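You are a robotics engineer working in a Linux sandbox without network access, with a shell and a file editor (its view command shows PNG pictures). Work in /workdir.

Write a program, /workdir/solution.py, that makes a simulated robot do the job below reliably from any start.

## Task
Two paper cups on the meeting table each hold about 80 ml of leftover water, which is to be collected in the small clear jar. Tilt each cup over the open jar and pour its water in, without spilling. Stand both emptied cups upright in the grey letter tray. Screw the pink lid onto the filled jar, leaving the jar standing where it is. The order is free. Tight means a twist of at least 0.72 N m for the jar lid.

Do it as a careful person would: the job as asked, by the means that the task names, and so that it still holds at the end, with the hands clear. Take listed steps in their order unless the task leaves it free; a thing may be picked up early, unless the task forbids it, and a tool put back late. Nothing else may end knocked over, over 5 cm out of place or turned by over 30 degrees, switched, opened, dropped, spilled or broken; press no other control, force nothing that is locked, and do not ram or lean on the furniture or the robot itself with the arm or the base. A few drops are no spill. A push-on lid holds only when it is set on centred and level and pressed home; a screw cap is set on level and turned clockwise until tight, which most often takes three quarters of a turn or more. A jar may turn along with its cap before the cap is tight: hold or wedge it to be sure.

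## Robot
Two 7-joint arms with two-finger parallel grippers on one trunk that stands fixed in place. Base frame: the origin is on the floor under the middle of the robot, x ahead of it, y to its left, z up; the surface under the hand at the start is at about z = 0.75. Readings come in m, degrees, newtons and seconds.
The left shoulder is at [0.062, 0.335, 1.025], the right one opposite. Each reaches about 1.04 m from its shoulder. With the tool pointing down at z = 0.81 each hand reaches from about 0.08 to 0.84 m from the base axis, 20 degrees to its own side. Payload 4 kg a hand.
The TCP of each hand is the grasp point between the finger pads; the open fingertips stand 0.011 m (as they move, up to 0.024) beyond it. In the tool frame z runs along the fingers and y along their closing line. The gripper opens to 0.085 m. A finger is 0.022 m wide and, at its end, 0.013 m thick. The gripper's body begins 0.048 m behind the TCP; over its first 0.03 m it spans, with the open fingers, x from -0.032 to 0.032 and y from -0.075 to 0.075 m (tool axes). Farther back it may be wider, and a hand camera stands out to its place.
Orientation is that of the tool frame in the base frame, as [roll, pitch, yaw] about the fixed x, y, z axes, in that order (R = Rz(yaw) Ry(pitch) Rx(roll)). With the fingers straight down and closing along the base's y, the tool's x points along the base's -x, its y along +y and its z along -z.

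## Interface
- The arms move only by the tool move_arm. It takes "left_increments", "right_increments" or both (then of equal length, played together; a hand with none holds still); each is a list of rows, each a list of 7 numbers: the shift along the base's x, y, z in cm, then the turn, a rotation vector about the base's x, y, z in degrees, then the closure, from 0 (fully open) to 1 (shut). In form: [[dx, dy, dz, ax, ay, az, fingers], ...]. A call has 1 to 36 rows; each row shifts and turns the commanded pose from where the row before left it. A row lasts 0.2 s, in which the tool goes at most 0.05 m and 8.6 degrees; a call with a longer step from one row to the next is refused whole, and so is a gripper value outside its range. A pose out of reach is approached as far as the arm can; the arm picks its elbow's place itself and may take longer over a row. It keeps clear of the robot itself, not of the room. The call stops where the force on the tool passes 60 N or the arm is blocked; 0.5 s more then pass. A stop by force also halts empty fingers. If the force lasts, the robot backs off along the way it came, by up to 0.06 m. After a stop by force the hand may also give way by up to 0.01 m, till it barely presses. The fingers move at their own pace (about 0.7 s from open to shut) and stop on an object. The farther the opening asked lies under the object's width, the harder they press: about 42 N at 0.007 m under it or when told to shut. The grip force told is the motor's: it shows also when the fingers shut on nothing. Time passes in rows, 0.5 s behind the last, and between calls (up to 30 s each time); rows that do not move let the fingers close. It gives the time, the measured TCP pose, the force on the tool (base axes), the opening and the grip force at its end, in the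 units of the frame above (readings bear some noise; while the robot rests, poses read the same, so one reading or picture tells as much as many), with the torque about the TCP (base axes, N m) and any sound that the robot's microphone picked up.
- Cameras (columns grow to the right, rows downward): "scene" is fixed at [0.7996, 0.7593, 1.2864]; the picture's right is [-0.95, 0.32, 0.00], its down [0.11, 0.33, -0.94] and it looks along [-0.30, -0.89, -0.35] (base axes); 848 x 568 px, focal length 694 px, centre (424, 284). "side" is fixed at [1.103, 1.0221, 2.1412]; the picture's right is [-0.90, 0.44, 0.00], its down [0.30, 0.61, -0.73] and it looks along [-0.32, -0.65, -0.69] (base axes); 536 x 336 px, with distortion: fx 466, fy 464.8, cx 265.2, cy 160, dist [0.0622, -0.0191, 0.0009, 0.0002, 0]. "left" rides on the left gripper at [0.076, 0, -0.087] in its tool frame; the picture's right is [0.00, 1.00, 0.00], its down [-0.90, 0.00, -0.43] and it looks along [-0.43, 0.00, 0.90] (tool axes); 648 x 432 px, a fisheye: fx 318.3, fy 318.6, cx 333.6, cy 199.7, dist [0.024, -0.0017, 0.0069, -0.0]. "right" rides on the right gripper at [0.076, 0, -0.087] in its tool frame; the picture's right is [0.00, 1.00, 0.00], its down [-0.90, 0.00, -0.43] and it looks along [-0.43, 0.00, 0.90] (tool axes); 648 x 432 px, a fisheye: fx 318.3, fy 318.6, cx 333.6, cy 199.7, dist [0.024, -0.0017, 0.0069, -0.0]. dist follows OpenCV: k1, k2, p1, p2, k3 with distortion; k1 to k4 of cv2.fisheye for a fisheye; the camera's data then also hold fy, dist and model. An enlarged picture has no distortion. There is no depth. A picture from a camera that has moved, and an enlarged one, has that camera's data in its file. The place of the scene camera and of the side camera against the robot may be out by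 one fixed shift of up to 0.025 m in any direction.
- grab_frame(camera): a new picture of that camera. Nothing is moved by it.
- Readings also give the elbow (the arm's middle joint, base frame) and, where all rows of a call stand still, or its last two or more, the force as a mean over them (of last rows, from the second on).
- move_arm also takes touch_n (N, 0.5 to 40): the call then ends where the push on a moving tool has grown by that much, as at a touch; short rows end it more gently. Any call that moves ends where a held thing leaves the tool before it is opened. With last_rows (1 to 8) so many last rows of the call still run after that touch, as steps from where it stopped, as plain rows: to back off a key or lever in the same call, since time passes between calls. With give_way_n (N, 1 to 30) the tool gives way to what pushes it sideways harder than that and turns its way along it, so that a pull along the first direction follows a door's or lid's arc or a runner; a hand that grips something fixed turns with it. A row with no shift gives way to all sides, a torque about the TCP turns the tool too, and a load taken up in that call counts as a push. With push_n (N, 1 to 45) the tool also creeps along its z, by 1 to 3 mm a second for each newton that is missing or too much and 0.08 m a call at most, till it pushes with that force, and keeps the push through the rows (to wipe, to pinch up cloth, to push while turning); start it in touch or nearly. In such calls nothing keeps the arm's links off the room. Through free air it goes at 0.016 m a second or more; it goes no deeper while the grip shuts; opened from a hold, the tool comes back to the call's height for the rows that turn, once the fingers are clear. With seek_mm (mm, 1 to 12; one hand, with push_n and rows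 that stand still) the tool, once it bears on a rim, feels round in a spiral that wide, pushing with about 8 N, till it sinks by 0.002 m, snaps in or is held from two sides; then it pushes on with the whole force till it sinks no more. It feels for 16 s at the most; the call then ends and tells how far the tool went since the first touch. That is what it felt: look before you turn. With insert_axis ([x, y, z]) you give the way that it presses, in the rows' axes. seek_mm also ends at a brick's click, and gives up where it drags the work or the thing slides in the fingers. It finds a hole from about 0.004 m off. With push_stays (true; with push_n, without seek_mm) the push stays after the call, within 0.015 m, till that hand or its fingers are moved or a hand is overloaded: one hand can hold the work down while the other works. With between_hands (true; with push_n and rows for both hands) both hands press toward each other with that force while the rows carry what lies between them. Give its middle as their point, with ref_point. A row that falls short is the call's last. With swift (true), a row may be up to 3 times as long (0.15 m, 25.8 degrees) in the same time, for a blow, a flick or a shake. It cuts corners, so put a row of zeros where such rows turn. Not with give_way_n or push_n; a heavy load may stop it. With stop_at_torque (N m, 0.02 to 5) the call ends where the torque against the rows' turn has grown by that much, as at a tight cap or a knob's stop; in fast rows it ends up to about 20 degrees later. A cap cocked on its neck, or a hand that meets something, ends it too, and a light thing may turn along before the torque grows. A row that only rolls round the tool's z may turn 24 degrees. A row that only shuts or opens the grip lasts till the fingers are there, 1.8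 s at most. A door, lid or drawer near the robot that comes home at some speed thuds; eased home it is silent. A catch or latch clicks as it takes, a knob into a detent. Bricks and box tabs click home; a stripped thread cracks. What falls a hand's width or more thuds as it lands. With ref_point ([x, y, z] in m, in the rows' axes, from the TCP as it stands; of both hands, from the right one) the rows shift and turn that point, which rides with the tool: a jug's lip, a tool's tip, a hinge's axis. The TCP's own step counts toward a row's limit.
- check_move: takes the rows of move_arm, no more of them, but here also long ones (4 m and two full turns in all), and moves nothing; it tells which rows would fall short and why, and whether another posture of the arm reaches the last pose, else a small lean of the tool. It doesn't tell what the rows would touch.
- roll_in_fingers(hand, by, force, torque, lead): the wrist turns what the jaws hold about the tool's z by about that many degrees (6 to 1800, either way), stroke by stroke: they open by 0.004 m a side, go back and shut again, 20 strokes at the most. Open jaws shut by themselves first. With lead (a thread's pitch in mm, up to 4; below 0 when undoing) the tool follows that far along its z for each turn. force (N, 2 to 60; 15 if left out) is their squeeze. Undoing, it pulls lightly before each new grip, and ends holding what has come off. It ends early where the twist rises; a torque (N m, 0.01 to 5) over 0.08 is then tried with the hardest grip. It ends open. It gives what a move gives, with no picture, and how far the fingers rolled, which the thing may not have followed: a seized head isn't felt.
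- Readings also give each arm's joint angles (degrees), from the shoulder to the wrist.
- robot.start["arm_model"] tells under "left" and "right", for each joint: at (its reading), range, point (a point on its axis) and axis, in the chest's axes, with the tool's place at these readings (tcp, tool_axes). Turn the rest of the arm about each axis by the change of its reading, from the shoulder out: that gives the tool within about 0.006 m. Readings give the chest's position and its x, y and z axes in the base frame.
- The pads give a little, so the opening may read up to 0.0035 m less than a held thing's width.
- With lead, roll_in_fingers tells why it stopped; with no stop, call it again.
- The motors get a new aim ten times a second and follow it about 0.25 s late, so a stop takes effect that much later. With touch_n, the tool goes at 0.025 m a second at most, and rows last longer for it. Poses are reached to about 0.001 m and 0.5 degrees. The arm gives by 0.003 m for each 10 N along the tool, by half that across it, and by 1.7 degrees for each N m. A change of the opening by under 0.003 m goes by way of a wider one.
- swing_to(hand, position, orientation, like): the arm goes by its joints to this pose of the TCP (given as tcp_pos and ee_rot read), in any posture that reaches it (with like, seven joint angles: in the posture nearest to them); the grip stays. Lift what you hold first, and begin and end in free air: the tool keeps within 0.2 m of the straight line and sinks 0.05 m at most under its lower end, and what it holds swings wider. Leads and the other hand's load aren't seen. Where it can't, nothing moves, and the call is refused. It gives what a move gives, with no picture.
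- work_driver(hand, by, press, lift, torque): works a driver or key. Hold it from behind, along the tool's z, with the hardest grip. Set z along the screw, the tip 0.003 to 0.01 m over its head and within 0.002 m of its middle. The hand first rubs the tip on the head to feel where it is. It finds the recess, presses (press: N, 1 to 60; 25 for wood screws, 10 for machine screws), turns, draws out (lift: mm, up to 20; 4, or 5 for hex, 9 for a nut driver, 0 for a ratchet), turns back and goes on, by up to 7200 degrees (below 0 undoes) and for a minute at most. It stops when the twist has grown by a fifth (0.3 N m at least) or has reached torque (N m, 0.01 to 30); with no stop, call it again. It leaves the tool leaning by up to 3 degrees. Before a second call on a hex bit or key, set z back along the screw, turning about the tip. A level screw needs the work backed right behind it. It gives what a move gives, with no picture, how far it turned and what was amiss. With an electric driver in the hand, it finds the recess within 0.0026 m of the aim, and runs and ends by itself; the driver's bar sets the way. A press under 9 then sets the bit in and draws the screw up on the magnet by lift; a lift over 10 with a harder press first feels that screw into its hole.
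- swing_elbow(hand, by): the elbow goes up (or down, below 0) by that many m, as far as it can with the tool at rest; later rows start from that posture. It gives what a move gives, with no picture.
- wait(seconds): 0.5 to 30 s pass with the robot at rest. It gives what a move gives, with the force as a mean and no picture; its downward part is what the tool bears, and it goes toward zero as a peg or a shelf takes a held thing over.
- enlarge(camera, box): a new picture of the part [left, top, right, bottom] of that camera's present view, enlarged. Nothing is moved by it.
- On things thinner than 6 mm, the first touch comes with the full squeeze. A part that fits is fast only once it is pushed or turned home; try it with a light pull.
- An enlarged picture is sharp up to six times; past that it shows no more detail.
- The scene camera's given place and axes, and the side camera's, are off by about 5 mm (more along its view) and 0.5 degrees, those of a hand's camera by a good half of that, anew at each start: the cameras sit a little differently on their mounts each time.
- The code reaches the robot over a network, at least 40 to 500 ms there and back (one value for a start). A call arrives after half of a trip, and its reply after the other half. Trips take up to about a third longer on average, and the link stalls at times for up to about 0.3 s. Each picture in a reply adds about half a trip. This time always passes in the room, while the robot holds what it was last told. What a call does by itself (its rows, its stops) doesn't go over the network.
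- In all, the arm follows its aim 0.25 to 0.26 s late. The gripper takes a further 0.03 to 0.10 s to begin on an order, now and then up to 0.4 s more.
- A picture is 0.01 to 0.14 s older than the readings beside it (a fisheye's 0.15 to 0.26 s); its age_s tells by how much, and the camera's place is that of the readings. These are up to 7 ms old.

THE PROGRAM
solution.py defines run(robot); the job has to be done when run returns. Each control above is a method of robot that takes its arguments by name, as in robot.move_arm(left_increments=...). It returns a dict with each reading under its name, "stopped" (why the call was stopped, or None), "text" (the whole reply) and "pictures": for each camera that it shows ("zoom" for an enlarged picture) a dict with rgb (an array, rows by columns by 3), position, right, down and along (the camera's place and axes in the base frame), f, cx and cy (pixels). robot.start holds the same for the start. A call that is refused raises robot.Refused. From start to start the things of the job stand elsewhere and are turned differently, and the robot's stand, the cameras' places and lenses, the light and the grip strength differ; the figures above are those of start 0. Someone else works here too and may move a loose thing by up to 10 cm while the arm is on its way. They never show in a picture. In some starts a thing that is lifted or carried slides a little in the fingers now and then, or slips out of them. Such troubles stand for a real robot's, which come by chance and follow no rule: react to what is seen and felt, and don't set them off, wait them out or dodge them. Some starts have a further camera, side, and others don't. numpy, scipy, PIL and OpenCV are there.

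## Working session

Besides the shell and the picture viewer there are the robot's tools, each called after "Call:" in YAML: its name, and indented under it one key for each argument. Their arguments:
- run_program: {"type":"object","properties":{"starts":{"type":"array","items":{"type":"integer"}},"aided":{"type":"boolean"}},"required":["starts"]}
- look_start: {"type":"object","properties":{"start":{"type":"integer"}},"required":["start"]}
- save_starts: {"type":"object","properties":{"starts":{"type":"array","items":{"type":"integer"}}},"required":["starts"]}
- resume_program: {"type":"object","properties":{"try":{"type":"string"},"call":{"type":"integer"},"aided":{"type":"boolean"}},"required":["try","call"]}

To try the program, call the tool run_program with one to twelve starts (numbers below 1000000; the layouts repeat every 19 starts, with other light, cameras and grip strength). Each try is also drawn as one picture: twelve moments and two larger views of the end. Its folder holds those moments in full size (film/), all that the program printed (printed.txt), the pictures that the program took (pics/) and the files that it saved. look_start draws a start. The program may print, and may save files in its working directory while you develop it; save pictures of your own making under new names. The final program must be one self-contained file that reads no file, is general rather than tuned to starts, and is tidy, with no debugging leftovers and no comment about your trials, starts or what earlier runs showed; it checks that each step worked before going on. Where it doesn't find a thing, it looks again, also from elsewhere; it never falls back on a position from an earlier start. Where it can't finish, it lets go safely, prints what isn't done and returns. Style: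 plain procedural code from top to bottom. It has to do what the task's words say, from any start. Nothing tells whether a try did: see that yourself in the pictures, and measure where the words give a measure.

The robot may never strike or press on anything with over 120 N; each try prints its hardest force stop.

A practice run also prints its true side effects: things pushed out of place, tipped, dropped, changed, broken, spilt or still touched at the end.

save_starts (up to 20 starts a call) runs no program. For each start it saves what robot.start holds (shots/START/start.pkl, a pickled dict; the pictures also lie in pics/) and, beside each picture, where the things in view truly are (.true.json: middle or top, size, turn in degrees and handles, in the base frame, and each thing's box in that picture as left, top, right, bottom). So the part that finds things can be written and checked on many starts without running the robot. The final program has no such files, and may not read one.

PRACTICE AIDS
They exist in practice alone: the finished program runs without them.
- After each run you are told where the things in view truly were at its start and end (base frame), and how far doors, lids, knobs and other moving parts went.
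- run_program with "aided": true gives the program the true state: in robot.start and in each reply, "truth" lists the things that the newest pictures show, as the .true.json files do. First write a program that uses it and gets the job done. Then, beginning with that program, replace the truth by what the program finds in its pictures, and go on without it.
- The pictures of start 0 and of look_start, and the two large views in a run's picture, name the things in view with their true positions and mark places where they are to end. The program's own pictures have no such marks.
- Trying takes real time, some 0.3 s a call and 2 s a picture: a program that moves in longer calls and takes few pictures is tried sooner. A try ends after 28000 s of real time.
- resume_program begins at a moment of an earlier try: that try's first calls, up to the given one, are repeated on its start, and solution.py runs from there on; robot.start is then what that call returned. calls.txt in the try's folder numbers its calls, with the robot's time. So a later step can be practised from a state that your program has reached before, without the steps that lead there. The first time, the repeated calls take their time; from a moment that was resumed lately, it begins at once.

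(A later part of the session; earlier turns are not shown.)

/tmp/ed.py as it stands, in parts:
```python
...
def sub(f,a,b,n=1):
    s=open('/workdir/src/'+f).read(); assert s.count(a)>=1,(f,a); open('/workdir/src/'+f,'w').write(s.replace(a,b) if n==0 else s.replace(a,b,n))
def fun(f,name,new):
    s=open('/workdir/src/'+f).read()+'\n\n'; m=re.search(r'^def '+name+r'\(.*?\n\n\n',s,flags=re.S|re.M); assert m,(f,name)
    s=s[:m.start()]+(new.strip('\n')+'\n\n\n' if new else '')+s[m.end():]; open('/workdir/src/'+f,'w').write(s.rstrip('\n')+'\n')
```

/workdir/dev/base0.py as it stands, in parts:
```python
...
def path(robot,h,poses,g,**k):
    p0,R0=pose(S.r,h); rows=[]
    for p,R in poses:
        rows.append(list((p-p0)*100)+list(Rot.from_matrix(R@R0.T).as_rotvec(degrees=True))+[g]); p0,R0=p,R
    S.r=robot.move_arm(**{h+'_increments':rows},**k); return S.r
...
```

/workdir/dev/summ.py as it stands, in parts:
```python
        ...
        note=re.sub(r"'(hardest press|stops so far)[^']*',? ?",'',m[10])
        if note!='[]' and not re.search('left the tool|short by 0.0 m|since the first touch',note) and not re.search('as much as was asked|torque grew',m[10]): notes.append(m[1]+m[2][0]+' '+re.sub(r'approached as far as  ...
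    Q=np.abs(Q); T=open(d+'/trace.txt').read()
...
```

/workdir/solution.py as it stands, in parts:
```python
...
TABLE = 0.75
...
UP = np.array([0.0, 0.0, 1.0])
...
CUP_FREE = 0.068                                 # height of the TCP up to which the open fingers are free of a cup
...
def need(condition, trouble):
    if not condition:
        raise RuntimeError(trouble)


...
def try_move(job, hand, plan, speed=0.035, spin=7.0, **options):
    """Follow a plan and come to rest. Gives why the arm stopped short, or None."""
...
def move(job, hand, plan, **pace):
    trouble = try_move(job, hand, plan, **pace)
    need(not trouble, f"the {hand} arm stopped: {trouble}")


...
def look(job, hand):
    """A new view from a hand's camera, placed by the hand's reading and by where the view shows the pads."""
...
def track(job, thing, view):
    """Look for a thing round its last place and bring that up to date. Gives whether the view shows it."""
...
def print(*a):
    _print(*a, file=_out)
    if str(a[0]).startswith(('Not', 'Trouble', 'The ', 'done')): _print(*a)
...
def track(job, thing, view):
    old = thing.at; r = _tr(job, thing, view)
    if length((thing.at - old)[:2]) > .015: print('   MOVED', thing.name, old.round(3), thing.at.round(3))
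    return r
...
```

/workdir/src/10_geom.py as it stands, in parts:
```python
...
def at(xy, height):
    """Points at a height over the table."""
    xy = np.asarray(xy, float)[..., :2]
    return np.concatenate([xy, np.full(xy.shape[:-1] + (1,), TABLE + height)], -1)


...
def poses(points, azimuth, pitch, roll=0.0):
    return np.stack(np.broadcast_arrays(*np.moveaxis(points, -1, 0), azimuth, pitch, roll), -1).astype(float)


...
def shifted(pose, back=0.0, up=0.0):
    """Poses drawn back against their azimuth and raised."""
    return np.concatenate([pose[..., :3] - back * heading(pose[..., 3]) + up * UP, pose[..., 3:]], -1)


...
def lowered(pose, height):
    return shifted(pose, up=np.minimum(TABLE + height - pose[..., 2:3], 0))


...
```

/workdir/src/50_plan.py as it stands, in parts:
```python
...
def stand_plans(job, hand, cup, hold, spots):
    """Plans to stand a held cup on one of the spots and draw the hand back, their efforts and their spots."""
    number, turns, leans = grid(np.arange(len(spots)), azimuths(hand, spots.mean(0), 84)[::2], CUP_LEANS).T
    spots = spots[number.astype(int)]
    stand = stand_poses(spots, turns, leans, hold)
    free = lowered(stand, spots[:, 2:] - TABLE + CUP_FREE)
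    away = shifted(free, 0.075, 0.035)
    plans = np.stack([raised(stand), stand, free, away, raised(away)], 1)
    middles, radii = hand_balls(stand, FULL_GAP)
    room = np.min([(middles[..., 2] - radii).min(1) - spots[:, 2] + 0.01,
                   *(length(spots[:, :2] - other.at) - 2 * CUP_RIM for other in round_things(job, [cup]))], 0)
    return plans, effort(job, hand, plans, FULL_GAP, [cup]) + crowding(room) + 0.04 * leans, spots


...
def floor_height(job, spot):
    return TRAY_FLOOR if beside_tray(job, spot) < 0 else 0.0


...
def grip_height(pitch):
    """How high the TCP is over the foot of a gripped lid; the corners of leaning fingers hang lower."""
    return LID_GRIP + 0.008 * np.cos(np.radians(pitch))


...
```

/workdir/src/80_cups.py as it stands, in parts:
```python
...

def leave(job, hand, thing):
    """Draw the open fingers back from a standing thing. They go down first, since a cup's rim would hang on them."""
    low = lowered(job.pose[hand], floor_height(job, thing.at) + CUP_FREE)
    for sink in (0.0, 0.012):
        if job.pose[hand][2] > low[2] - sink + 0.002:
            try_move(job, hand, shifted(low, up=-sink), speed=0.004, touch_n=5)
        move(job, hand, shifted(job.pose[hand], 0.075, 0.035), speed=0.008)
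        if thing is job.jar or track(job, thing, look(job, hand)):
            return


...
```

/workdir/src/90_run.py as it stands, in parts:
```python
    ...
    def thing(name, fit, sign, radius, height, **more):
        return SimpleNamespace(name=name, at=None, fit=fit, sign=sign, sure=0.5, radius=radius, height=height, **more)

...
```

```bash
cd /workdir && m(){ echo "== $1"; awk -v a=$2 -v b=$3 '$1>a && $1<b' runs/020_start$1/moves.txt | sed 's/elbow \[[^]]*\] \[[^]]*\]//;s/rows//;s/; the commanded.*//' | cut -c1-170; }; m 131 160 180; m 131 262 286; grep -n 'tray\|hold' runs/020_start124/trace.txt | cut -c1-100 | head -24; grep '^tray' runs/020_start131/trace.txt
```

```text
== 131
160.6 left 4  [0.9436, -0.0284, 0.9204]  F [-0.1, 0.1, -0.4] 0.0698 4.4 []
166.3 left 20  [0.9442, -0.0278, 0.8345]  F [0.0, 0.1, 0.6] 0.0698 4.7 []
169.4 left 31  [0.9446, -0.0276, 0.8242]  F [0.0, -0.1, 0.5] 0.0698 4.0 ["stopped in row 10 (left hand): the force on the tool changed by as much as was asked
170.8 left 3  [0.9446, -0.0276, 0.8242]  F [-0.2, -0.5, -0.4] 0.0851 0.1 []
172.1 left 3  [0.9453, -0.0273, 0.822]  F [0.0, -0.6, 0.3] 0.0851 0.0 []
175.3 left 13  [0.8844, 0.018, 0.858]  F [-0.8, 0.2, -0.4] 0.0851 0.1 []
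177.7 left 8  [0.8846, 0.0184, 0.9708]  F [0.1, 0.3, -0.1] 0.0851 0.1 []
== 131
263.0 right 6  [1.0242, -0.1568, 0.9695]  F [-0.3, -0.1, 0.0] 0.069 2.4 []
266.5 right 5  [1.0248, -0.1562, 0.9112]  F [-0.1, -0.1, -0.9] 0.069 2.7 []
271.9 right 21  [1.0224, -0.1574, 0.8209]  F [0.2, -0.4, -0.4] 0.069 3.0 []
275.1 right 31  [1.0229, -0.1581, 0.8112]  F [0.1, 0.8, -0.4] 0.069 1.8 ["stopped in row 10 (right hand): the force on the tool changed by as much as was asked
276.5 right 3  [1.023, -0.1579, 0.8122]  F [0.1, 0.2, -0.4] 0.0849 0.0 []
279.7 right 13  [0.9473, -0.1609, 0.8469]  F [-0.1, 0.2, 0.5] 0.0849 0.0 []
282.4 right 9  [0.9483, -0.1604, 0.971]  F [0.1, -0.1, -0.5] 0.0849 0.0 []
5:search tray [  0.856  -0.267 251.485] 0.68
7:found [('jar', array([ 0.619, -0.1  ])), ('cup', array([0.621, 0.265])), ('cup', array([ 0.564, -0
8:tray True [  0.8561  -0.269  251.2382]
11:93.1 hold left [ 2.4 -0.3 -2.6] lean 13.1 fit 0.68 grip 0.0699 5.4
12:93.1 hold left [ 2.4 -0.2 -2.6] lean 13.1 fit 0.68 grip 0.0699 5.4
14:101.4 hold left [ 4.8 -0.1 -2.3] lean 11.8 fit 0.73 grip 0.0699 5.1
16:111.4 hold left [ 4.4 -0.4 -1.7] lean 11.8 fit 0.61 grip 0.0699 5.2
17:114.8 hold left [ 4.3 -0.3 -1.8] lean 11.9 fit 0.65 grip 0.0705 5.3
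19:136.5 hold left [ 4.5 -0.4 -2.2] lean 11.8 fit 0.73 grip 0.0705 5.2
22:161.8 hold left [ 4.8 -0.2 -2.5] lean 11.9 fit 0.68 grip 0.0705 4.4
23:167.2 hold left [ 4.7  0.1 -2.2] lean 11.9 fit 0.65 grip 0.0705 4.4
28:220.5 hold right [  1.7  -0.3 -26.1] lean 12.6 fit 0.42 grip 0.0714 9.9
32:244.8 hold right [ 2.2 -0.1 -1.9] lean 11.9 fit 0.66 grip 0.07 5.2
33:244.8 hold right [ 2.1 -0.1 -1.9] lean 12.1 fit 0.65 grip 0.07 5.2
35:253.9 hold right [ 2.5 -0.3 -2. ] lean 12.4 fit 0.62 grip 0.07 4.4
37:263.8 hold right [ 1.9 -0.2 -1. ] lean 12.3 fit 0.6 grip 0.07 5.0
38:267.1 hold right [ 2.  -0.4 -1.1] lean 12.1 fit 0.59 grip 0.07 4.9
40:288.9 hold right [ 2.  -0.3 -1.3] lean 12.4 fit 0.64 grip 0.07 5.0
44:307.3 hold right [ 2.6 -0.  -1.9] lean 12.5 fit 0.67 grip 0.07 4.4
45:313.5 hold right [ 2.3 -0.3 -1.5] lean 12.2 fit 0.63 grip 0.07 4.7
50:358.3 lid hold [ -1.1  -0.  -21.4] None
54:401.6 lid hold [ -2.4  -0.5 -23.1] None
tray True [  0.9753  -0.0908 215.9451]
```

```bash
cd /workdir && python - <<'E'
import sys; sys.path[:0]=['dev']
from ed import *
fun('10_geom.py','lowered','''def at_height(pose, height):
    return shifted(pose, up=TABLE + height - pose[..., 2:3])
''')
sub('50_plan.py','lowered(stand,','at_height(stand,')
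sub('90_run.py','lowered(','at_height(')
fun('80_cups.py','leave','''def leave(job, hand, thing):
    """Draw the open fingers back from a standing thing, starting low enough that a cup's rim can't hang on them."""
    pose = job.pose[hand]
    for height in floor_height(job, thing.at) + CUP_FREE - np.array([0, 0.012]):
        try_move(job, hand, at_height(pose, height), speed=0.004, touch_n=5)
        move(job, hand, shifted(job.pose[hand], 0.075, 0.035), speed=0.008)
        if thing is job.jar or track(job, thing, look(job, hand)):
            return
''')
E
cat > dev/chaos.py <<'E'

# ---- fault injection (development only)
_rng = np.random.default_rng()
_done = set()
def _once(key):
    if key in _done: return False
    _done.add(key); return True
def _nudge(job, thing, key):
    if _once(key):
        a, r = _rng.uniform(0, 6.283), _rng.uniform(.04, .1)
        thing.at = thing.at + np.r_[r * np.cos(a), r * np.sin(a), [_rng.uniform(-10, 10)] * (len(thing.at) - 2)]
        print(job.now['t'], 'CHAOS', key, thing.at.round(3))
def _pre(name, act):
    f = globals()[name]
    def g(job, *a, **k):
        act(job, *a); return f(job, *a, **k)
    globals()[name] = g
_pre('pick_cup', lambda job, hand, cup: _nudge(job, cup, 'cup%d' % id(cup)))
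_pre('pour', lambda job, hand, cup: _nudge(job, job.jar, 'jar%d' % id(cup)))
def _tray(job, hand, cup, near=None):
    _nudge(job, job.tray, 'tray')
_pre('stand_cup', _tray)
_pre('pick_lid', lambda job, hand, pitch: _nudge(job, job.lid, 'lid'))
def _hj(job, hand):
    need(not _once('holdfail'), 'CHAOS hold')
    _nudge(job, job.jar, 'jarhold')
_pre('hold_jar', _hj)
_sl = screw_lid
def screw_lid(job, hand, foot, turns, pitch):
    if _once('screw'):
        move(job, hand, poses(foot + (grip_height(pitch) - .002) * UP, turns[0] - 24, pitch)); need(False, 'CHAOS screw')
    _sl(job, hand, foot, turns, pitch)
E
./build.sh; cat dev/chaos.py >> solution.py
```

```text
1357 solution.py
```

Call:
run_program:
  starts: [136,137,138,139,140,141,142,143]

```text
start 136: the program ran to its end; ended at 668 s after 323 calls; force stops 0; side effects: none; picture: runs/021_start136/film.png
truly, at the start (base frame, m): paper cup middle [0.534, 0.296, 0.806], turned -99.0 degrees; plastic jar middle [0.383, -0.262, 0.796], turned -107.0 degrees; letter tray top [0.972, -0.045, 0.754], turned -103.0 degrees; paper cup middle [0.577, -0.435, 0.806], turned -71.0 degrees; jar lid middle [0.42, -0.15, 0.757], turned -90.0 degrees
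truly, at the end (base frame, m): paper cup middle [0.883, -0.015, 0.81], turned -126.0 degrees; plastic jar middle [0.383, -0.26, 0.796], turned -112.0 degrees; letter tray top [0.972, -0.045, 0.754], turned -103.0 degrees; paper cup middle [0.986, -0.078, 0.81], turned -24.0 degrees; jar lid middle [0.383, -0.26, 0.839], turned 132.0 degrees
truly, parts that move: cable box lid turns from 0 (shut) to 105 (open) degrees: -0 at the start, -0 to -0 on the way, -0 at the end; white pen button slides from 0 (shut) to 5 (open) mm: -0 at the start, -0 to -0 on the way, -0 at the end
Trouble: the right arm finds no way
Trouble: CHAOS hold
Trouble: CHAOS screw
The job is done.
done 668.1

start 137: the program ran to its end; ended at 902 s after 447 calls; force stops 0; side effects: none; picture: runs/021_start137/film.png
truly, at the start (base frame, m): paper cup middle [0.548, 0.105, 0.806], turned -105.0 degrees; plastic jar middle [0.59, -0.093, 0.796], turned -48.0 degrees; letter tray top [0.997, -0.143, 0.754], turned -10.0 degrees; paper cup middle [0.371, -0.459, 0.806], turned -164.0 degrees; jar lid middle [0.37, -0.2, 0.757], turned -90.0 degrees
truly, at the end (base frame, m): paper cup middle [1.035, -0.093, 0.81], turned -92.0 degrees; plastic jar middle [0.59, -0.092, 0.796], turned -48.0 degrees; letter tray top [0.997, -0.143, 0.754], turned -10.0 degrees; paper cup middle [1.027, -0.208, 0.81], turned -68.0 degrees
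truly, parts that move: cable box lid turns from 0 (shut) to 105 (open) degrees: -0 at the start, -0 to -0 on the way, -0 at the end; clear pen button slides from 0 (shut) to 5 (open) mm: -0 at the start, -0 to -0 on the way, -0 at the end; white pen button slides from 0 (shut) to 5 (open) mm: -0 at the start, -0 to -0 on the way, -0 at the end
Trouble: CHAOS hold
Trouble: CHAOS screw
Trouble: the jar wasn't found in one place for long enough
Trouble: the jar isn't between the fingers
Trouble: the jar wasn't found in one place for long enough
Not done: the lid isn't tight on the jar
done 901.9

start 138: the program ran to its end; ended at 752 s after 381 calls; force stops 0; side effects: none; picture: runs/021_start138/film.png
truly, at the start (base frame, m): paper cup middle [0.887, 0.24, 0.806], turned -132.0 degrees; plastic jar middle [0.801, -0.172, 0.796], turned 102.0 degrees; letter tray top [1.084, -0.12, 0.754], turned -74.0 degrees; paper cup middle [0.695, -0.345, 0.806], turned -6.0 degrees
truly, at the end (base frame, m): paper cup middle [0.96, -0.103, 0.81], turned -160.0 degrees; plastic jar middle [0.801, -0.171, 0.796], turned 102.0 degrees; letter tray top [1.084, -0.12, 0.754], turned -74.0 degrees; paper cup middle [1.048, -0.18, 0.81], turned 38.0 degrees
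truly, parts that move: cable box lid turns from 0 (shut) to 105 (open) degrees: -0 at the start, -0 to -0 on the way, -0 at the end; white pen button slides from 0 (shut) to 5 (open) mm: -0 at the start, -0 to -0 on the way, -0 at the end
Trouble: the left arm finds no way
Trouble: CHAOS hold
Trouble: the lid has slipped from the fingers
Trouble: the right arm stopped: stopped in row 9 (right hand): the held thing left the tool; the commanded pose is now the measured one
Trouble: the lid has slipped from the fingers
Trouble: CHAOS screw
Not done: the lid isn't tight on the jar
done 751.8

start 139: the program ran to its end; ended at 645 s after 307 calls; force stops 0; side effects: none; picture: runs/021_start139/film.png
truly, at the start (base frame, m): paper cup middle [0.732, 0.199, 0.806], turned -143.0 degrees; plastic jar middle [0.556, 0.047, 0.796], turned 161.0 degrees; letter tray top [1.012, -0.191, 0.754], turned -73.0 degrees; paper cup middle [0.644, -0.409, 0.806], turned -161.0 degrees; jar lid middle [0.62, -0.1, 0.757], turned -90.0 degrees
truly, at the end (base frame, m): paper cup middle [1.053, -0.178, 0.81], turned -145.0 degrees; plastic jar middle [0.556, 0.049, 0.796], turned 153.0 degrees; letter tray top [1.012, -0.191, 0.754], turned -73.0 degrees; paper cup middle [0.94, -0.2, 0.81], turned -98.0 degrees
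truly, parts that move: cable box lid turns from 0 (shut) to 105 (open) degrees: -0 at the start, -0 to -0 on the way, -0 at the end
Trouble: CHAOS hold
Trouble: CHAOS screw
The job is done.
done 645.2

start 140: the program ran to its end; ended at 622 s after 318 calls; force stops 0; side effects: none; picture: runs/021_start140/film.png
truly, at the start (base frame, m): paper cup middle [0.546, 0.25, 0.806], turned 20.0 degrees; plastic jar middle [0.524, -0.166, 0.796], turned -159.0 degrees; letter tray top [0.821, 0.094, 0.754], turned -147.0 degrees; paper cup middle [0.506, -0.325, 0.806], turned 51.0 degrees; jar lid middle [0.42, -0.15, 0.757], turned -90.0 degrees
truly, at the end (base frame, m): paper cup middle [0.819, 0.189, 0.81], turned 34.0 degrees; plastic jar middle [0.524, -0.166, 0.796], turned -160.0 degrees; letter tray top [0.821, 0.094, 0.754], turned -147.0 degrees; paper cup middle [0.896, 0.063, 0.81], turned 63.0 degrees
truly, parts that move: cable box lid turns from 0 (shut) to 105 (open) degrees: -0 at the start, -0 to -0 on the way, -0 at the end; white pen button slides from 0 (shut) to 5 (open) mm: -0 at the start, -0 to -0 on the way, -0 at the end
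Trouble: CHAOS hold
Trouble: CHAOS screw
The job is done.
done 622.1

start 141: the program ran to its end; ended at 677 s after 334 calls; force stops 0; side effects: none; picture: runs/021_start141/film.png
truly, at the start (base frame, m): paper cup middle [0.604, 0.142, 0.806], turned -137.0 degrees; plastic jar middle [0.466, -0.259, 0.796], turned -58.0 degrees; letter tray top [0.907, -0.326, 0.754], turned -146.0 degrees; paper cup middle [0.411, -0.474, 0.806], turned -165.0 degrees; jar lid middle [0.37, -0.2, 0.757], turned -90.0 degrees
truly, at the end (base frame, m): paper cup middle [0.971, -0.371, 0.81], turned -141.0 degrees; plastic jar middle [0.466, -0.253, 0.796], turned -71.0 degrees; letter tray top [0.907, -0.326, 0.754], turned -146.0 degrees; paper cup middle [0.871, -0.242, 0.81], turned -144.0 degrees; jar lid middle [0.466, -0.253, 0.839], turned 142.0 degrees
truly, parts that move: cable box lid turns from 0 (shut) to 105 (open) degrees: -0 at the start, -0 to -0 on the way, -0 at the end
Trouble: the right arm finds no way
Trouble: CHAOS hold
Trouble: CHAOS screw
The job is done.
done 677.2

start 142: the program ran to its end; ended at 671 s after 361 calls; force stops 0; side effects: none; picture: runs/021_start142/film.png
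truly, at the start (base frame, m): paper cup middle [0.625, 0.376, 0.806], turned -168.0 degrees; plastic jar middle [0.67, 0.054, 0.796], turned -9.0 degrees; letter tray top [0.987, -0.087, 0.754], turned -78.0 degrees; paper cup middle [0.657, -0.313, 0.806], turned -122.0 degrees
truly, at the end (base frame, m): paper cup middle [0.969, -0.065, 0.81], turned -128.0 degrees; plastic jar middle [0.67, 0.055, 0.796], turned -14.0 degrees; letter tray top [0.987, -0.087, 0.754], turned -78.0 degrees; paper cup middle [0.908, -0.155, 0.81], turned -164.0 degrees
truly, parts that move: cable box lid turns from 0 (shut) to 105 (open) degrees: -0 at the start, -0 to -0 on the way, -0 at the end; red pen button slides from 0 (shut) to 5 (open) mm: -0 at the start, -0 to -0 on the way, -0 at the end
Trouble: the jar is nowhere to be seen
Trouble: CHAOS hold
Trouble: CHAOS screw
The job is done.
done 671.0

start 143: the program ran to its end; ended at 750 s after 352 calls; force stops 0; side effects: none; picture: runs/021_start143/film.png
truly, at the start (base frame, m): paper cup middle [0.619, 0.263, 0.806], turned 141.0 degrees; plastic jar middle [0.619, -0.099, 0.796], turned 0.0 degrees; letter tray top [0.855, -0.271, 0.754], turned -109.0 degrees; paper cup middle [0.558, -0.457, 0.806], turned 163.0 degrees; jar lid middle [0.42, -0.15, 0.757], turned -90.0 degrees
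truly, at the end (base frame, m): paper cup middle [0.875, -0.25, 0.81], turned 155.0 degrees; plastic jar middle [0.62, -0.099, 0.796], turned 2.0 degrees; letter tray top [0.855, -0.271, 0.754], turned -109.0 degrees; paper cup middle [0.752, -0.287, 0.81], turned -166.0 degrees
truly, parts that move: cable box lid turns from 0 (shut) to 105 (open) degrees: -0 at the start, -0 to -0 on the way, -0 at the end; white pen button slides from 0 (shut) to 5 (open) mm: -0 at the start, -0 to -0 on the way, -0 at the end
Trouble: the jar is nowhere to be seen
Trouble: CHAOS hold
Trouble: CHAOS screw
The job is done.
done 750.3
```

```bash
cd /workdir && f(){ echo "== $1"; grep -v '^turned\|hold \(left\|right\)\|^chest\|^the right\|^the left' runs/021_start$1/trace.txt | cut -c1-130 | uniq | sed -n "/$2/,\$p" | head -$3; }; f 137 'CHAOS screw' 32; f 138 'CHAOS lid' 44
```

```text
== 137
Trouble: CHAOS screw
699.2 plan left [  0.59  -0.08   0.8  -74.92   6.     0.  ] effort 0.9 best 0.9
699.2 as_planned True [('jar', array([ 0.5974, -0.1003]))]
707.2 plan left [  0.6   -0.11   0.8  -75.88   6.     0.  ] effort 0.8 best 0.8
707.2 as_planned False [('jar', array([ 0.5969, -0.0998]))]
710.2 plan left [  0.59  -0.09   0.8  -75.1    6.     0.  ] effort 0.9 best 0.9
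710.2 as_planned True [('jar', array([ 0.5966, -0.0998]))]
718.2 plan left [  0.6   -0.1    0.8  -75.84   6.     0.  ] effort 0.8 best 0.8
718.2 as_planned False [('jar', array([ 0.597, -0.099]))]
721.0 plan left [  0.59  -0.09   0.8  -75.05   6.     0.  ] effort 0.9 best 0.9
721.0 as_planned True [('jar', array([ 0.5976, -0.1002]))]
729.0 plan left [  0.6   -0.11   0.8  -75.96   6.     0.  ] effort 0.8 best 0.8
   MOVED jar [ 0.598 -0.114] [ 0.597 -0.098]
729.0 as_planned False [('jar', array([ 0.5966, -0.0984]))]
Trouble: the jar wasn't found in one place for long enough
773.3 plan right [ 0.59 -0.11  0.8  71.87  6.    0.  ] effort 1.3 best 1.3
   MOVED jar [ 0.597 -0.098] [ 0.596 -0.083]
773.3 as_planned False [('jar', array([ 0.5961, -0.0833]))]
775.9 plan right [ 0.59 -0.09  0.8  73.23  6.    0.  ] effort 1.3 best 1.3
775.9 as_planned True [('jar', array([ 0.5954, -0.0847]))]
784.1 plan right [ 0.6  -0.08  0.8  67.78  6.    0.  ] effort 1.2 best 1.2
784.1 as_planned False [('jar', array([ 0.5956, -0.0848]))]
786.7 plan right [ 0.59 -0.09  0.8  73.13  6.    0.  ] effort 1.3 best 1.3
786.7 as_planned True [('jar', array([ 0.5952, -0.0839]))]
   MOVED jar [ 0.602 -0.075] [ 0.61 -0.06]
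Trouble: the jar isn't between the fingers
844.4 plan left [  0.61  -0.05   0.8  -71.79   6.     0.  ] effort 0.9 best 0.9
   MOVED jar [ 0.61 -0.06] [ 0.598 -0.102]
844.4 as_planned False [('jar', array([ 0.5975, -0.1017]))]
847.1 plan left [  0.6   -0.09   0.8  -75.19   6.     0.  ] effort 0.9 best 0.9
847.1 as_planned True [('jar', array([ 0.5978, -0.0991]))]
855.0 plan left [  0.6   -0.11   0.8  -75.83   6.     0.  ] effort 0.8 best 0.8
== 138
395.6 CHAOS lid [ 0.685 -0.159]
408.4 plan right [ 0.69 -0.16  0.77 27.77 72.    0.  ] effort 0.2 best 0.2
   MOVED lid [ 0.685 -0.159] [ 0.671 -0.101]
408.4 as_planned False [('lid', array([ 0.6709, -0.101 ]))]
411.4 plan right [ 0.67 -0.1   0.77 21.02 72.    0.  ] effort 0.1 best 0.1
411.4 as_planned True [('lid', array([ 0.6704, -0.1004]))]
421.1 lid hold [ -0.1  -0.1 -25. ] None
Trouble: CHAOS hold
search lid [ 0.783 -0.386] 0.69
450.0 survey done
462.9 plan right [ 0.78 -0.39  0.77 -4.02 65.    0.  ] effort 0.1 best 0.1
462.9 as_planned True [('lid', array([ 0.7804, -0.3853]))]
471.8 lid hold [  0.    0.  -27.2] None
475.7 CHAOS jarhold [ 0.819 -0.078]
482.8 swing odd [13.3, 37.1, 0.3, 102.9, 15.0, -45.4, -14.6] [ 43.  54.   0.  95. -38. -59.  19.]
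485.0 plan left [  0.81  -0.08   0.8  -10.64   6.     0.  ] effort 0.4 best 0.4
   MOVED jar [ 0.819 -0.078] [ 0.802 -0.173]
485.0 as_planned False [('jar', array([ 0.8023, -0.1726]))]
488.6 plan left [  0.8   -0.17   0.8  -34.44   6.     0.  ] effort 0.2 best 0.2
488.6 as_planned True [('jar', array([ 0.8023, -0.1729]))]
stroke 65 72.3590758562001 -11.640924143799896
Trouble: the lid has slipped from the fingers
search lid [ 0.809 -0.4  ] 0.67
545.5 survey done
559.4 plan right [ 0.81 -0.4   0.77 -4.95 72.    0.  ] effort 0.6 best 0.6
559.4 as_planned True [('lid', array([ 0.8066, -0.3985]))]
568.2 lid hold [ -0.5   0.2 -26.3] None
571.1 STOP right stopped in row 9 (right hand): the held thing left the tool; the commanded pose is now the [ 0.805 -0.398  0.931 
Trouble: the right arm stopped: stopped in row 9 (right hand): the held thing left the tool; the commanded pose is now the measure
search lid [ 0.744 -0.42 ] 0.68
593.1 survey done
605.8 plan right [ 0.74 -0.42  0.77 -7.1  65.    0.  ] effort 0.0 best 0.0
605.8 as_planned True [('lid', array([ 0.7415, -0.4192]))]
Trouble: the lid has slipped from the fingers
619.7 plan right [ 0.74 -0.42  0.77 -7.01 65.    0.  ] effort 0.0 best 0.0
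627.5 STOP right stopped in row 25 (right hand): the force on the tool changed by as much as was asked; the [ 0.742 -0.419  0.775 
659.3 plan right [ 0.74 -0.42  0.77 -7.01 72.    0.  ] effort 0.1 best 0.1
659.3 as_planned True [('lid', array([ 0.7423, -0.4186]))]
668.2 lid hold [ -0.6   0.4 -25.9] None
680.0 plan left [  0.79  -0.17   0.8  -34.53   6.     0.  ] effort 0.2 best 0.2
680.0 as_planned True [('jar', array([ 0.8023, -0.1728]))]
stroke 72 60.37870652114737 -35.62129347885263
695.4 lid hold [ -0.9  -0.3 -26. ] None
700.5 STOP right stopped in row 13 (right hand): the force on the tool changed by as much as was asked; the [ 0.803 -0.172  0.867 
```

```bash
cd /workdir && for s in 142 143; do echo == $s; grep -v '^turned\|hold \(left\|right\)' runs/021_start$s/trace.txt | cut -c1-130 | uniq | grep -B9 -A8 'nowhere'; done; for s in 136 138 141; do echo == $s; grep -v '^turned\|hold \(left\|right\)' runs/021_start$s/trace.txt | cut -c1-130 | uniq | grep -B3 -A5 'no way$'; done
```

```text
== 142
77.8 plan right [ 0.62  0.37  0.81 51.58 14.    0.  ] effort 0.1 best 0.1
77.8 as_planned True [('cup', array([0.6253, 0.3759]))]
88.0 CHAOS jar140188957445760 [0.673 0.121]
94.6 plan right [  0.67   0.15   0.91  24.74  12.85 112.16] effort 0.1 best 0.1
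search jar [0. 0.] 0.0
search jar [ 0.545 -0.027] 0.21
search jar [0.672 0.05 ] 0.21
search jar [0.673 0.046] 0.48
124.8 survey done
Trouble: the jar is nowhere to be seen
127.1 CHAOS tray [  0.98   -0.143 288.769]
135.3 plan right [ 0.58  0.25  0.97 51.56 12.89  0.  ] effort 1.8 best 1.8
   MOVED tray [  0.98   -0.143 288.769] [  0.99   -0.093 281.318]
135.3 as_planned False []
138.4 plan right [ 0.58  0.25  0.97 51.56 12.62  0.  ] effort 1.8 best 1.8
138.4 as_planned True []
148.5 STOP right stopped in row 9 (right hand): the force on the tool changed by as much as was asked; the  [ 0.624  0.313  0.815 
156.6 as_planned True [('cup', array([0.6269, 0.3165]))]
== 143
   MOVED cup [0.673 0.324] [0.622 0.265]
83.7 as_planned False [('cup', array([0.6222, 0.2645]))]
87.1 plan right [ 0.62  0.26  0.81 40.94 14.    0.  ] effort 0.2 best 0.2
87.1 as_planned True [('cup', array([0.6205, 0.2634]))]
98.7 CHAOS jar140100036903600 [ 0.71  -0.109]
106.8 plan right [  0.69  -0.08   0.91  43.19  13.23 112.42] effort 0.6 best 0.6
search jar [ 0.624 -0.1  ] 0.47
search jar [ 0.624 -0.1  ] 0.49
141.6 survey done
Trouble: the jar is nowhere to be seen
144.2 CHAOS tray [  0.842  -0.215 258.137]
153.5 plan right [ 0.62  0.16  0.97 35.05 13.41  0.  ] effort 3.5 best 3.5
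153.5 as_planned True []
165.4 STOP right stopped in row 10 (right hand): the force on the tool changed by as much as was asked; the [ 0.679  0.203  0.811 
174.6 as_planned True [('cup', array([0.6816, 0.2043]))]
search jar [ 0.62  -0.097] 0.81
184.5 survey done
192.4 plan left [  0.68   0.21   0.81 -53.92  14.     0.  ] effort 0.8 best 0.8
== 136
343.5 STOP right stopped in row 10 (right hand): the force on the tool changed by as much as was asked; the [ 0.886 -0.015  0.821 
352.1 as_planned True [('cup', array([ 0.8827, -0.0149])), ('cup', array([ 0.9865, -0.0791])), ('cup', array([ 0.8827, -0.0149]))]
364.4 CHAOS lid [ 0.422 -0.248]
Trouble: the right arm finds no way
387.6 plan left [   0.42   -0.25    0.77 -142.33   65.      0.  ] effort 4.5 best 4.5
   MOVED lid [ 0.422 -0.248] [ 0.421 -0.151]
387.6 as_planned False [('lid', array([ 0.4206, -0.1509]))]
394.7 plan left [  0.42  -0.15   0.77 -65.57  65.     0.  ] effort 0.1 best 0.1
394.7 as_planned True [('lid', array([ 0.4206, -0.1509]))]
== 138
251.2 plan left [   0.79   -0.2     0.91  -28.48    9.09 -110.03] effort 0.1 best 0.1
254.6 as_planned True [('jar', array([ 0.8019, -0.1727]))]
weight 0.66
Trouble: the left arm finds no way
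295.5 plan left [  0.72  -0.     0.97 -45.08   9.09   0.  ] effort 3.0 best 3.0
295.5 as_planned True []
306.3 STOP left stopped in row 10 (left hand): the force on the tool changed by as much as was asked; the  [  0.777  -0.054   0.81
315.0 as_planned True [('cup', array([ 0.779 , -0.0558])), ('cup', array([ 1.0508, -0.1816]))]
339.2 plan right [  0.78  -0.06   0.81 -14.72  14.     0.  ] effort 0.7 best 0.7
== 141
345.6 STOP right stopped in row 10 (right hand): the force on the tool changed by as much as was asked; the [ 0.983 -0.369  0.816 
353.8 as_planned True [('cup', array([ 0.9714, -0.3711])), ('cup', array([ 0.9714, -0.3711])), ('cup', array([ 0.8734, -0.2408]))]
359.8 CHAOS lid [ 0.436 -0.212]
Trouble: the right arm finds no way
380.6 plan right [  0.44  -0.21   0.77 -47.81  72.     0.  ] effort 2.1 best 2.1
   MOVED lid [ 0.436 -0.212] [ 0.37 -0.2 ]
380.6 as_planned False [('lid', array([ 0.3703, -0.2005]))]
383.1 plan right [  0.37  -0.2    0.77 -54.43  72.     0.  ] effort 1.8 best 1.8
383.1 as_planned True [('lid', array([ 0.3695, -0.201 ]))]
```

```bash
cd /workdir && wc -l src/*.py && cat build.sh && cat src/00_head.py src/10_geom.py
```

```text
   47 src/00_head.py
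   82 src/10_geom.py
   70 src/20_pics.py
   17 src/30_calib.py
  130 src/40_find.py
  265 src/50_plan.py
  152 src/60_move.py
  108 src/70_look.py
  177 src/80_cups.py
  153 src/85_lid.py
   75 src/90_run.py
 1276 total
#!/bin/sh
cd /workdir; cat src/*.py > solution.py; [ "$1" = final ] || cat dev/trace.py >> solution.py; python -c "import ast;ast.parse(open('solution.py').read())"; wc -l solution.py
"""Pour two paper cups into the jar, stand them in the letter tray, and screw the jar's lid on.

The hand cameras find the things. A pose is a row of x, y, z, azimuth, pitch and roll: the fingers
point along the azimuth, pitched down, and at no roll they close level, with the camera on top.
A plan is a list of poses. Each step makes many plans and takes the easiest that the arm can follow.
"""
from types import SimpleNamespace

import cv2
import numpy as np
from scipy.spatial.transform import Rotation

# The things (m). Heights count from the surface that a thing stands on.
TABLE = 0.75
CUP_HEIGHT, CUP_RIM, CUP_FOOT, CUP_TAPER = 0.112, 0.0448, 0.0295, 0.13
CUP_GIVE, CUP_SQUEEZE = 0.001, 0.006             # how far the rim yields to each N of grip, and at most
SLEEVE, BAND = (0.020, 0.0865), (0.045, 0.061)
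JAR_HEIGHT, JAR_RADIUS = 0.093, 0.036
RING_HEIGHT, RING_RADIUS = 0.076, 0.029
LID_HEIGHT, LID_RADIUS = 0.015, 0.0305
LID_SEATED, THREAD_LEAD = 0.0845, 0.004
TRAY_HALF, TRAY_INSET = np.array([0.1275, 0.1725]), 0.005
TRAY_WALL, TRAY_FLOOR, TRAY_STUB = 0.065, 0.004, 0.05

# The robot.
HANDS = ("left", "right")
SIDE = {"left": 1, "right": -1}
OTHER = {"left": "right", "right": "left"}
SHOULDER = {hand: np.array([0.062, 0.335 * SIDE[hand], 1.025]) for hand in HANDS}
UPPER_ARM, FOREARM, HAND_LENGTH = 0.4208, 0.3143, 0.3095
FULL_GAP = 0.085
CAMERA_MOUNT, CAMERA_TILT = np.array([0.076, 0.0, -0.087]), np.radians(25.5)
UP = np.array([0.0, 0.0, 1.0])

# How the things are handled.
TRAVEL = 0.22                                    # height of the TCP at which a held cup clears everything
CUP_PITCH, CUP_GRIP, CUP_AHEAD, CUP_GAP = 14, 0.064, 0.002, 0.0685
CUP_SLACK, CUP_FIRM = 2.3, 3.3                   # N of grip; a much harder one creases the paper
CUP_FREE = 0.068                                 # height of the TCP up to which the open fingers are free of a cup
CUP_LEANS = (0, 8, 15)                           # degrees by which a cup may be set down on the edge of its foot
JAR_PITCH, JAR_GRIP, JAR_AHEAD = 6, 0.052, 0.008
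LID_GRIP, LID_LOOSE, LID_TRAVEL = 0.021, 0.07, 0.18
TIGHT, TIGHT_ENOUGH = 1.05, 0.8                  # N m
POUR = np.array([                                # tilt; the lip's distance short of the jar's axis, and over its mouth
    [40, 0.012, 0.125], [40, 0.012, 0.05], [54, 0.008, 0.028], [64, 0.006, 0.017],
    [73, 0.005, 0.013], [90, 0.004, 0.012], [108, 0.002, 0.012]])
GLANCES = ((30, 30), (30, 55), (0, 30), (0, 60), (-35, 35), (45, 20), (-35, 60))    # inward azimuth, pitch


# ---------------------------------------------------------------- geometry

def length(v):
    return np.linalg.norm(v, axis=-1)


def unit(v):
    return v / np.maximum(length(v), 1e-12)[..., None]


def heading(degrees):
    """Level unit vectors that point this many degrees left of the base's x."""
    a = np.radians(degrees)
    return np.stack([np.cos(a), np.sin(a), np.zeros_like(a)], -1)


def bearing(v):
    return np.degrees(np.arctan2(v[..., 1], v[..., 0]))


def at(xy, height):
    """Points at a height over the table."""
    xy = np.asarray(xy, float)[..., :2]
    return np.concatenate([xy, np.full(xy.shape[:-1] + (1,), TABLE + height)], -1)


def grid(*axes):
    return np.stack(np.meshgrid(*axes, indexing="ij"), -1).reshape(-1, len(axes))


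def square(half, step):
    return grid(*[np.arange(-half, half + step / 2, step)] * 2)


def line(a, b, count):
    return a[..., None, :] + np.linspace(0, 1, count)[:, None] * (b - a)[..., None, :]


def arc(centre, radius, azimuth, start, stop, count):
    """Level arcs, with their ends given in degrees from an azimuth."""
    return centre[..., None, :] + radius * heading(np.asarray(azimuth)[..., None] + np.linspace(start, stop, count))


def on_tray(tray, points):
    """Points given along the tray's own x and y, on the table, for rows of x, y, yaw."""
    yaw = tray[..., 2:]
    return at(tray, 0)[..., None, :] + points[:, :1] * heading(yaw) + points[:, 1:] * heading(yaw + 90)


def tray_outline(tray, inset=0.0):
    """The tray's wall on the table, anticlockwise from one end of the gap in its front to the other."""
    x, y = TRAY_HALF - inset
    return on_tray(tray, np.array([[x - TRAY_STUB, -y], [x, -y], [x, y], [-x, y], [-x, -y], [TRAY_STUB - x, -y]]))


def poses(points, azimuth, pitch, roll=0.0):
    return np.stack(np.broadcast_arrays(*np.moveaxis(points, -1, 0), azimuth, pitch, roll), -1).astype(float)


def frames(pose):
    """The tool's axes at poses, as the columns of matrices."""
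    turns = Rotation.from_euler("ZYZ", pose.reshape(-1, 6)[:, 3:] + [0, 90, 180], degrees=True)
    return turns.as_matrix().reshape(pose.shape[:-1] + (3, 3))


def shifted(pose, back=0.0, up=0.0):
    """Poses drawn back against their azimuth and raised."""
    return np.concatenate([pose[..., :3] - back * heading(pose[..., 3]) + up * UP, pose[..., 3:]], -1)


def raised(pose, height=TRAVEL):
    return shifted(pose, up=np.maximum(TABLE + height - pose[..., 2:3], 0))


def at_height(pose, height):
    return shifted(pose, up=TABLE + height - pose[..., 2:3])


def unrolled(pose):
    return pose * [1, 1, 1, 1, 1, 0]
```

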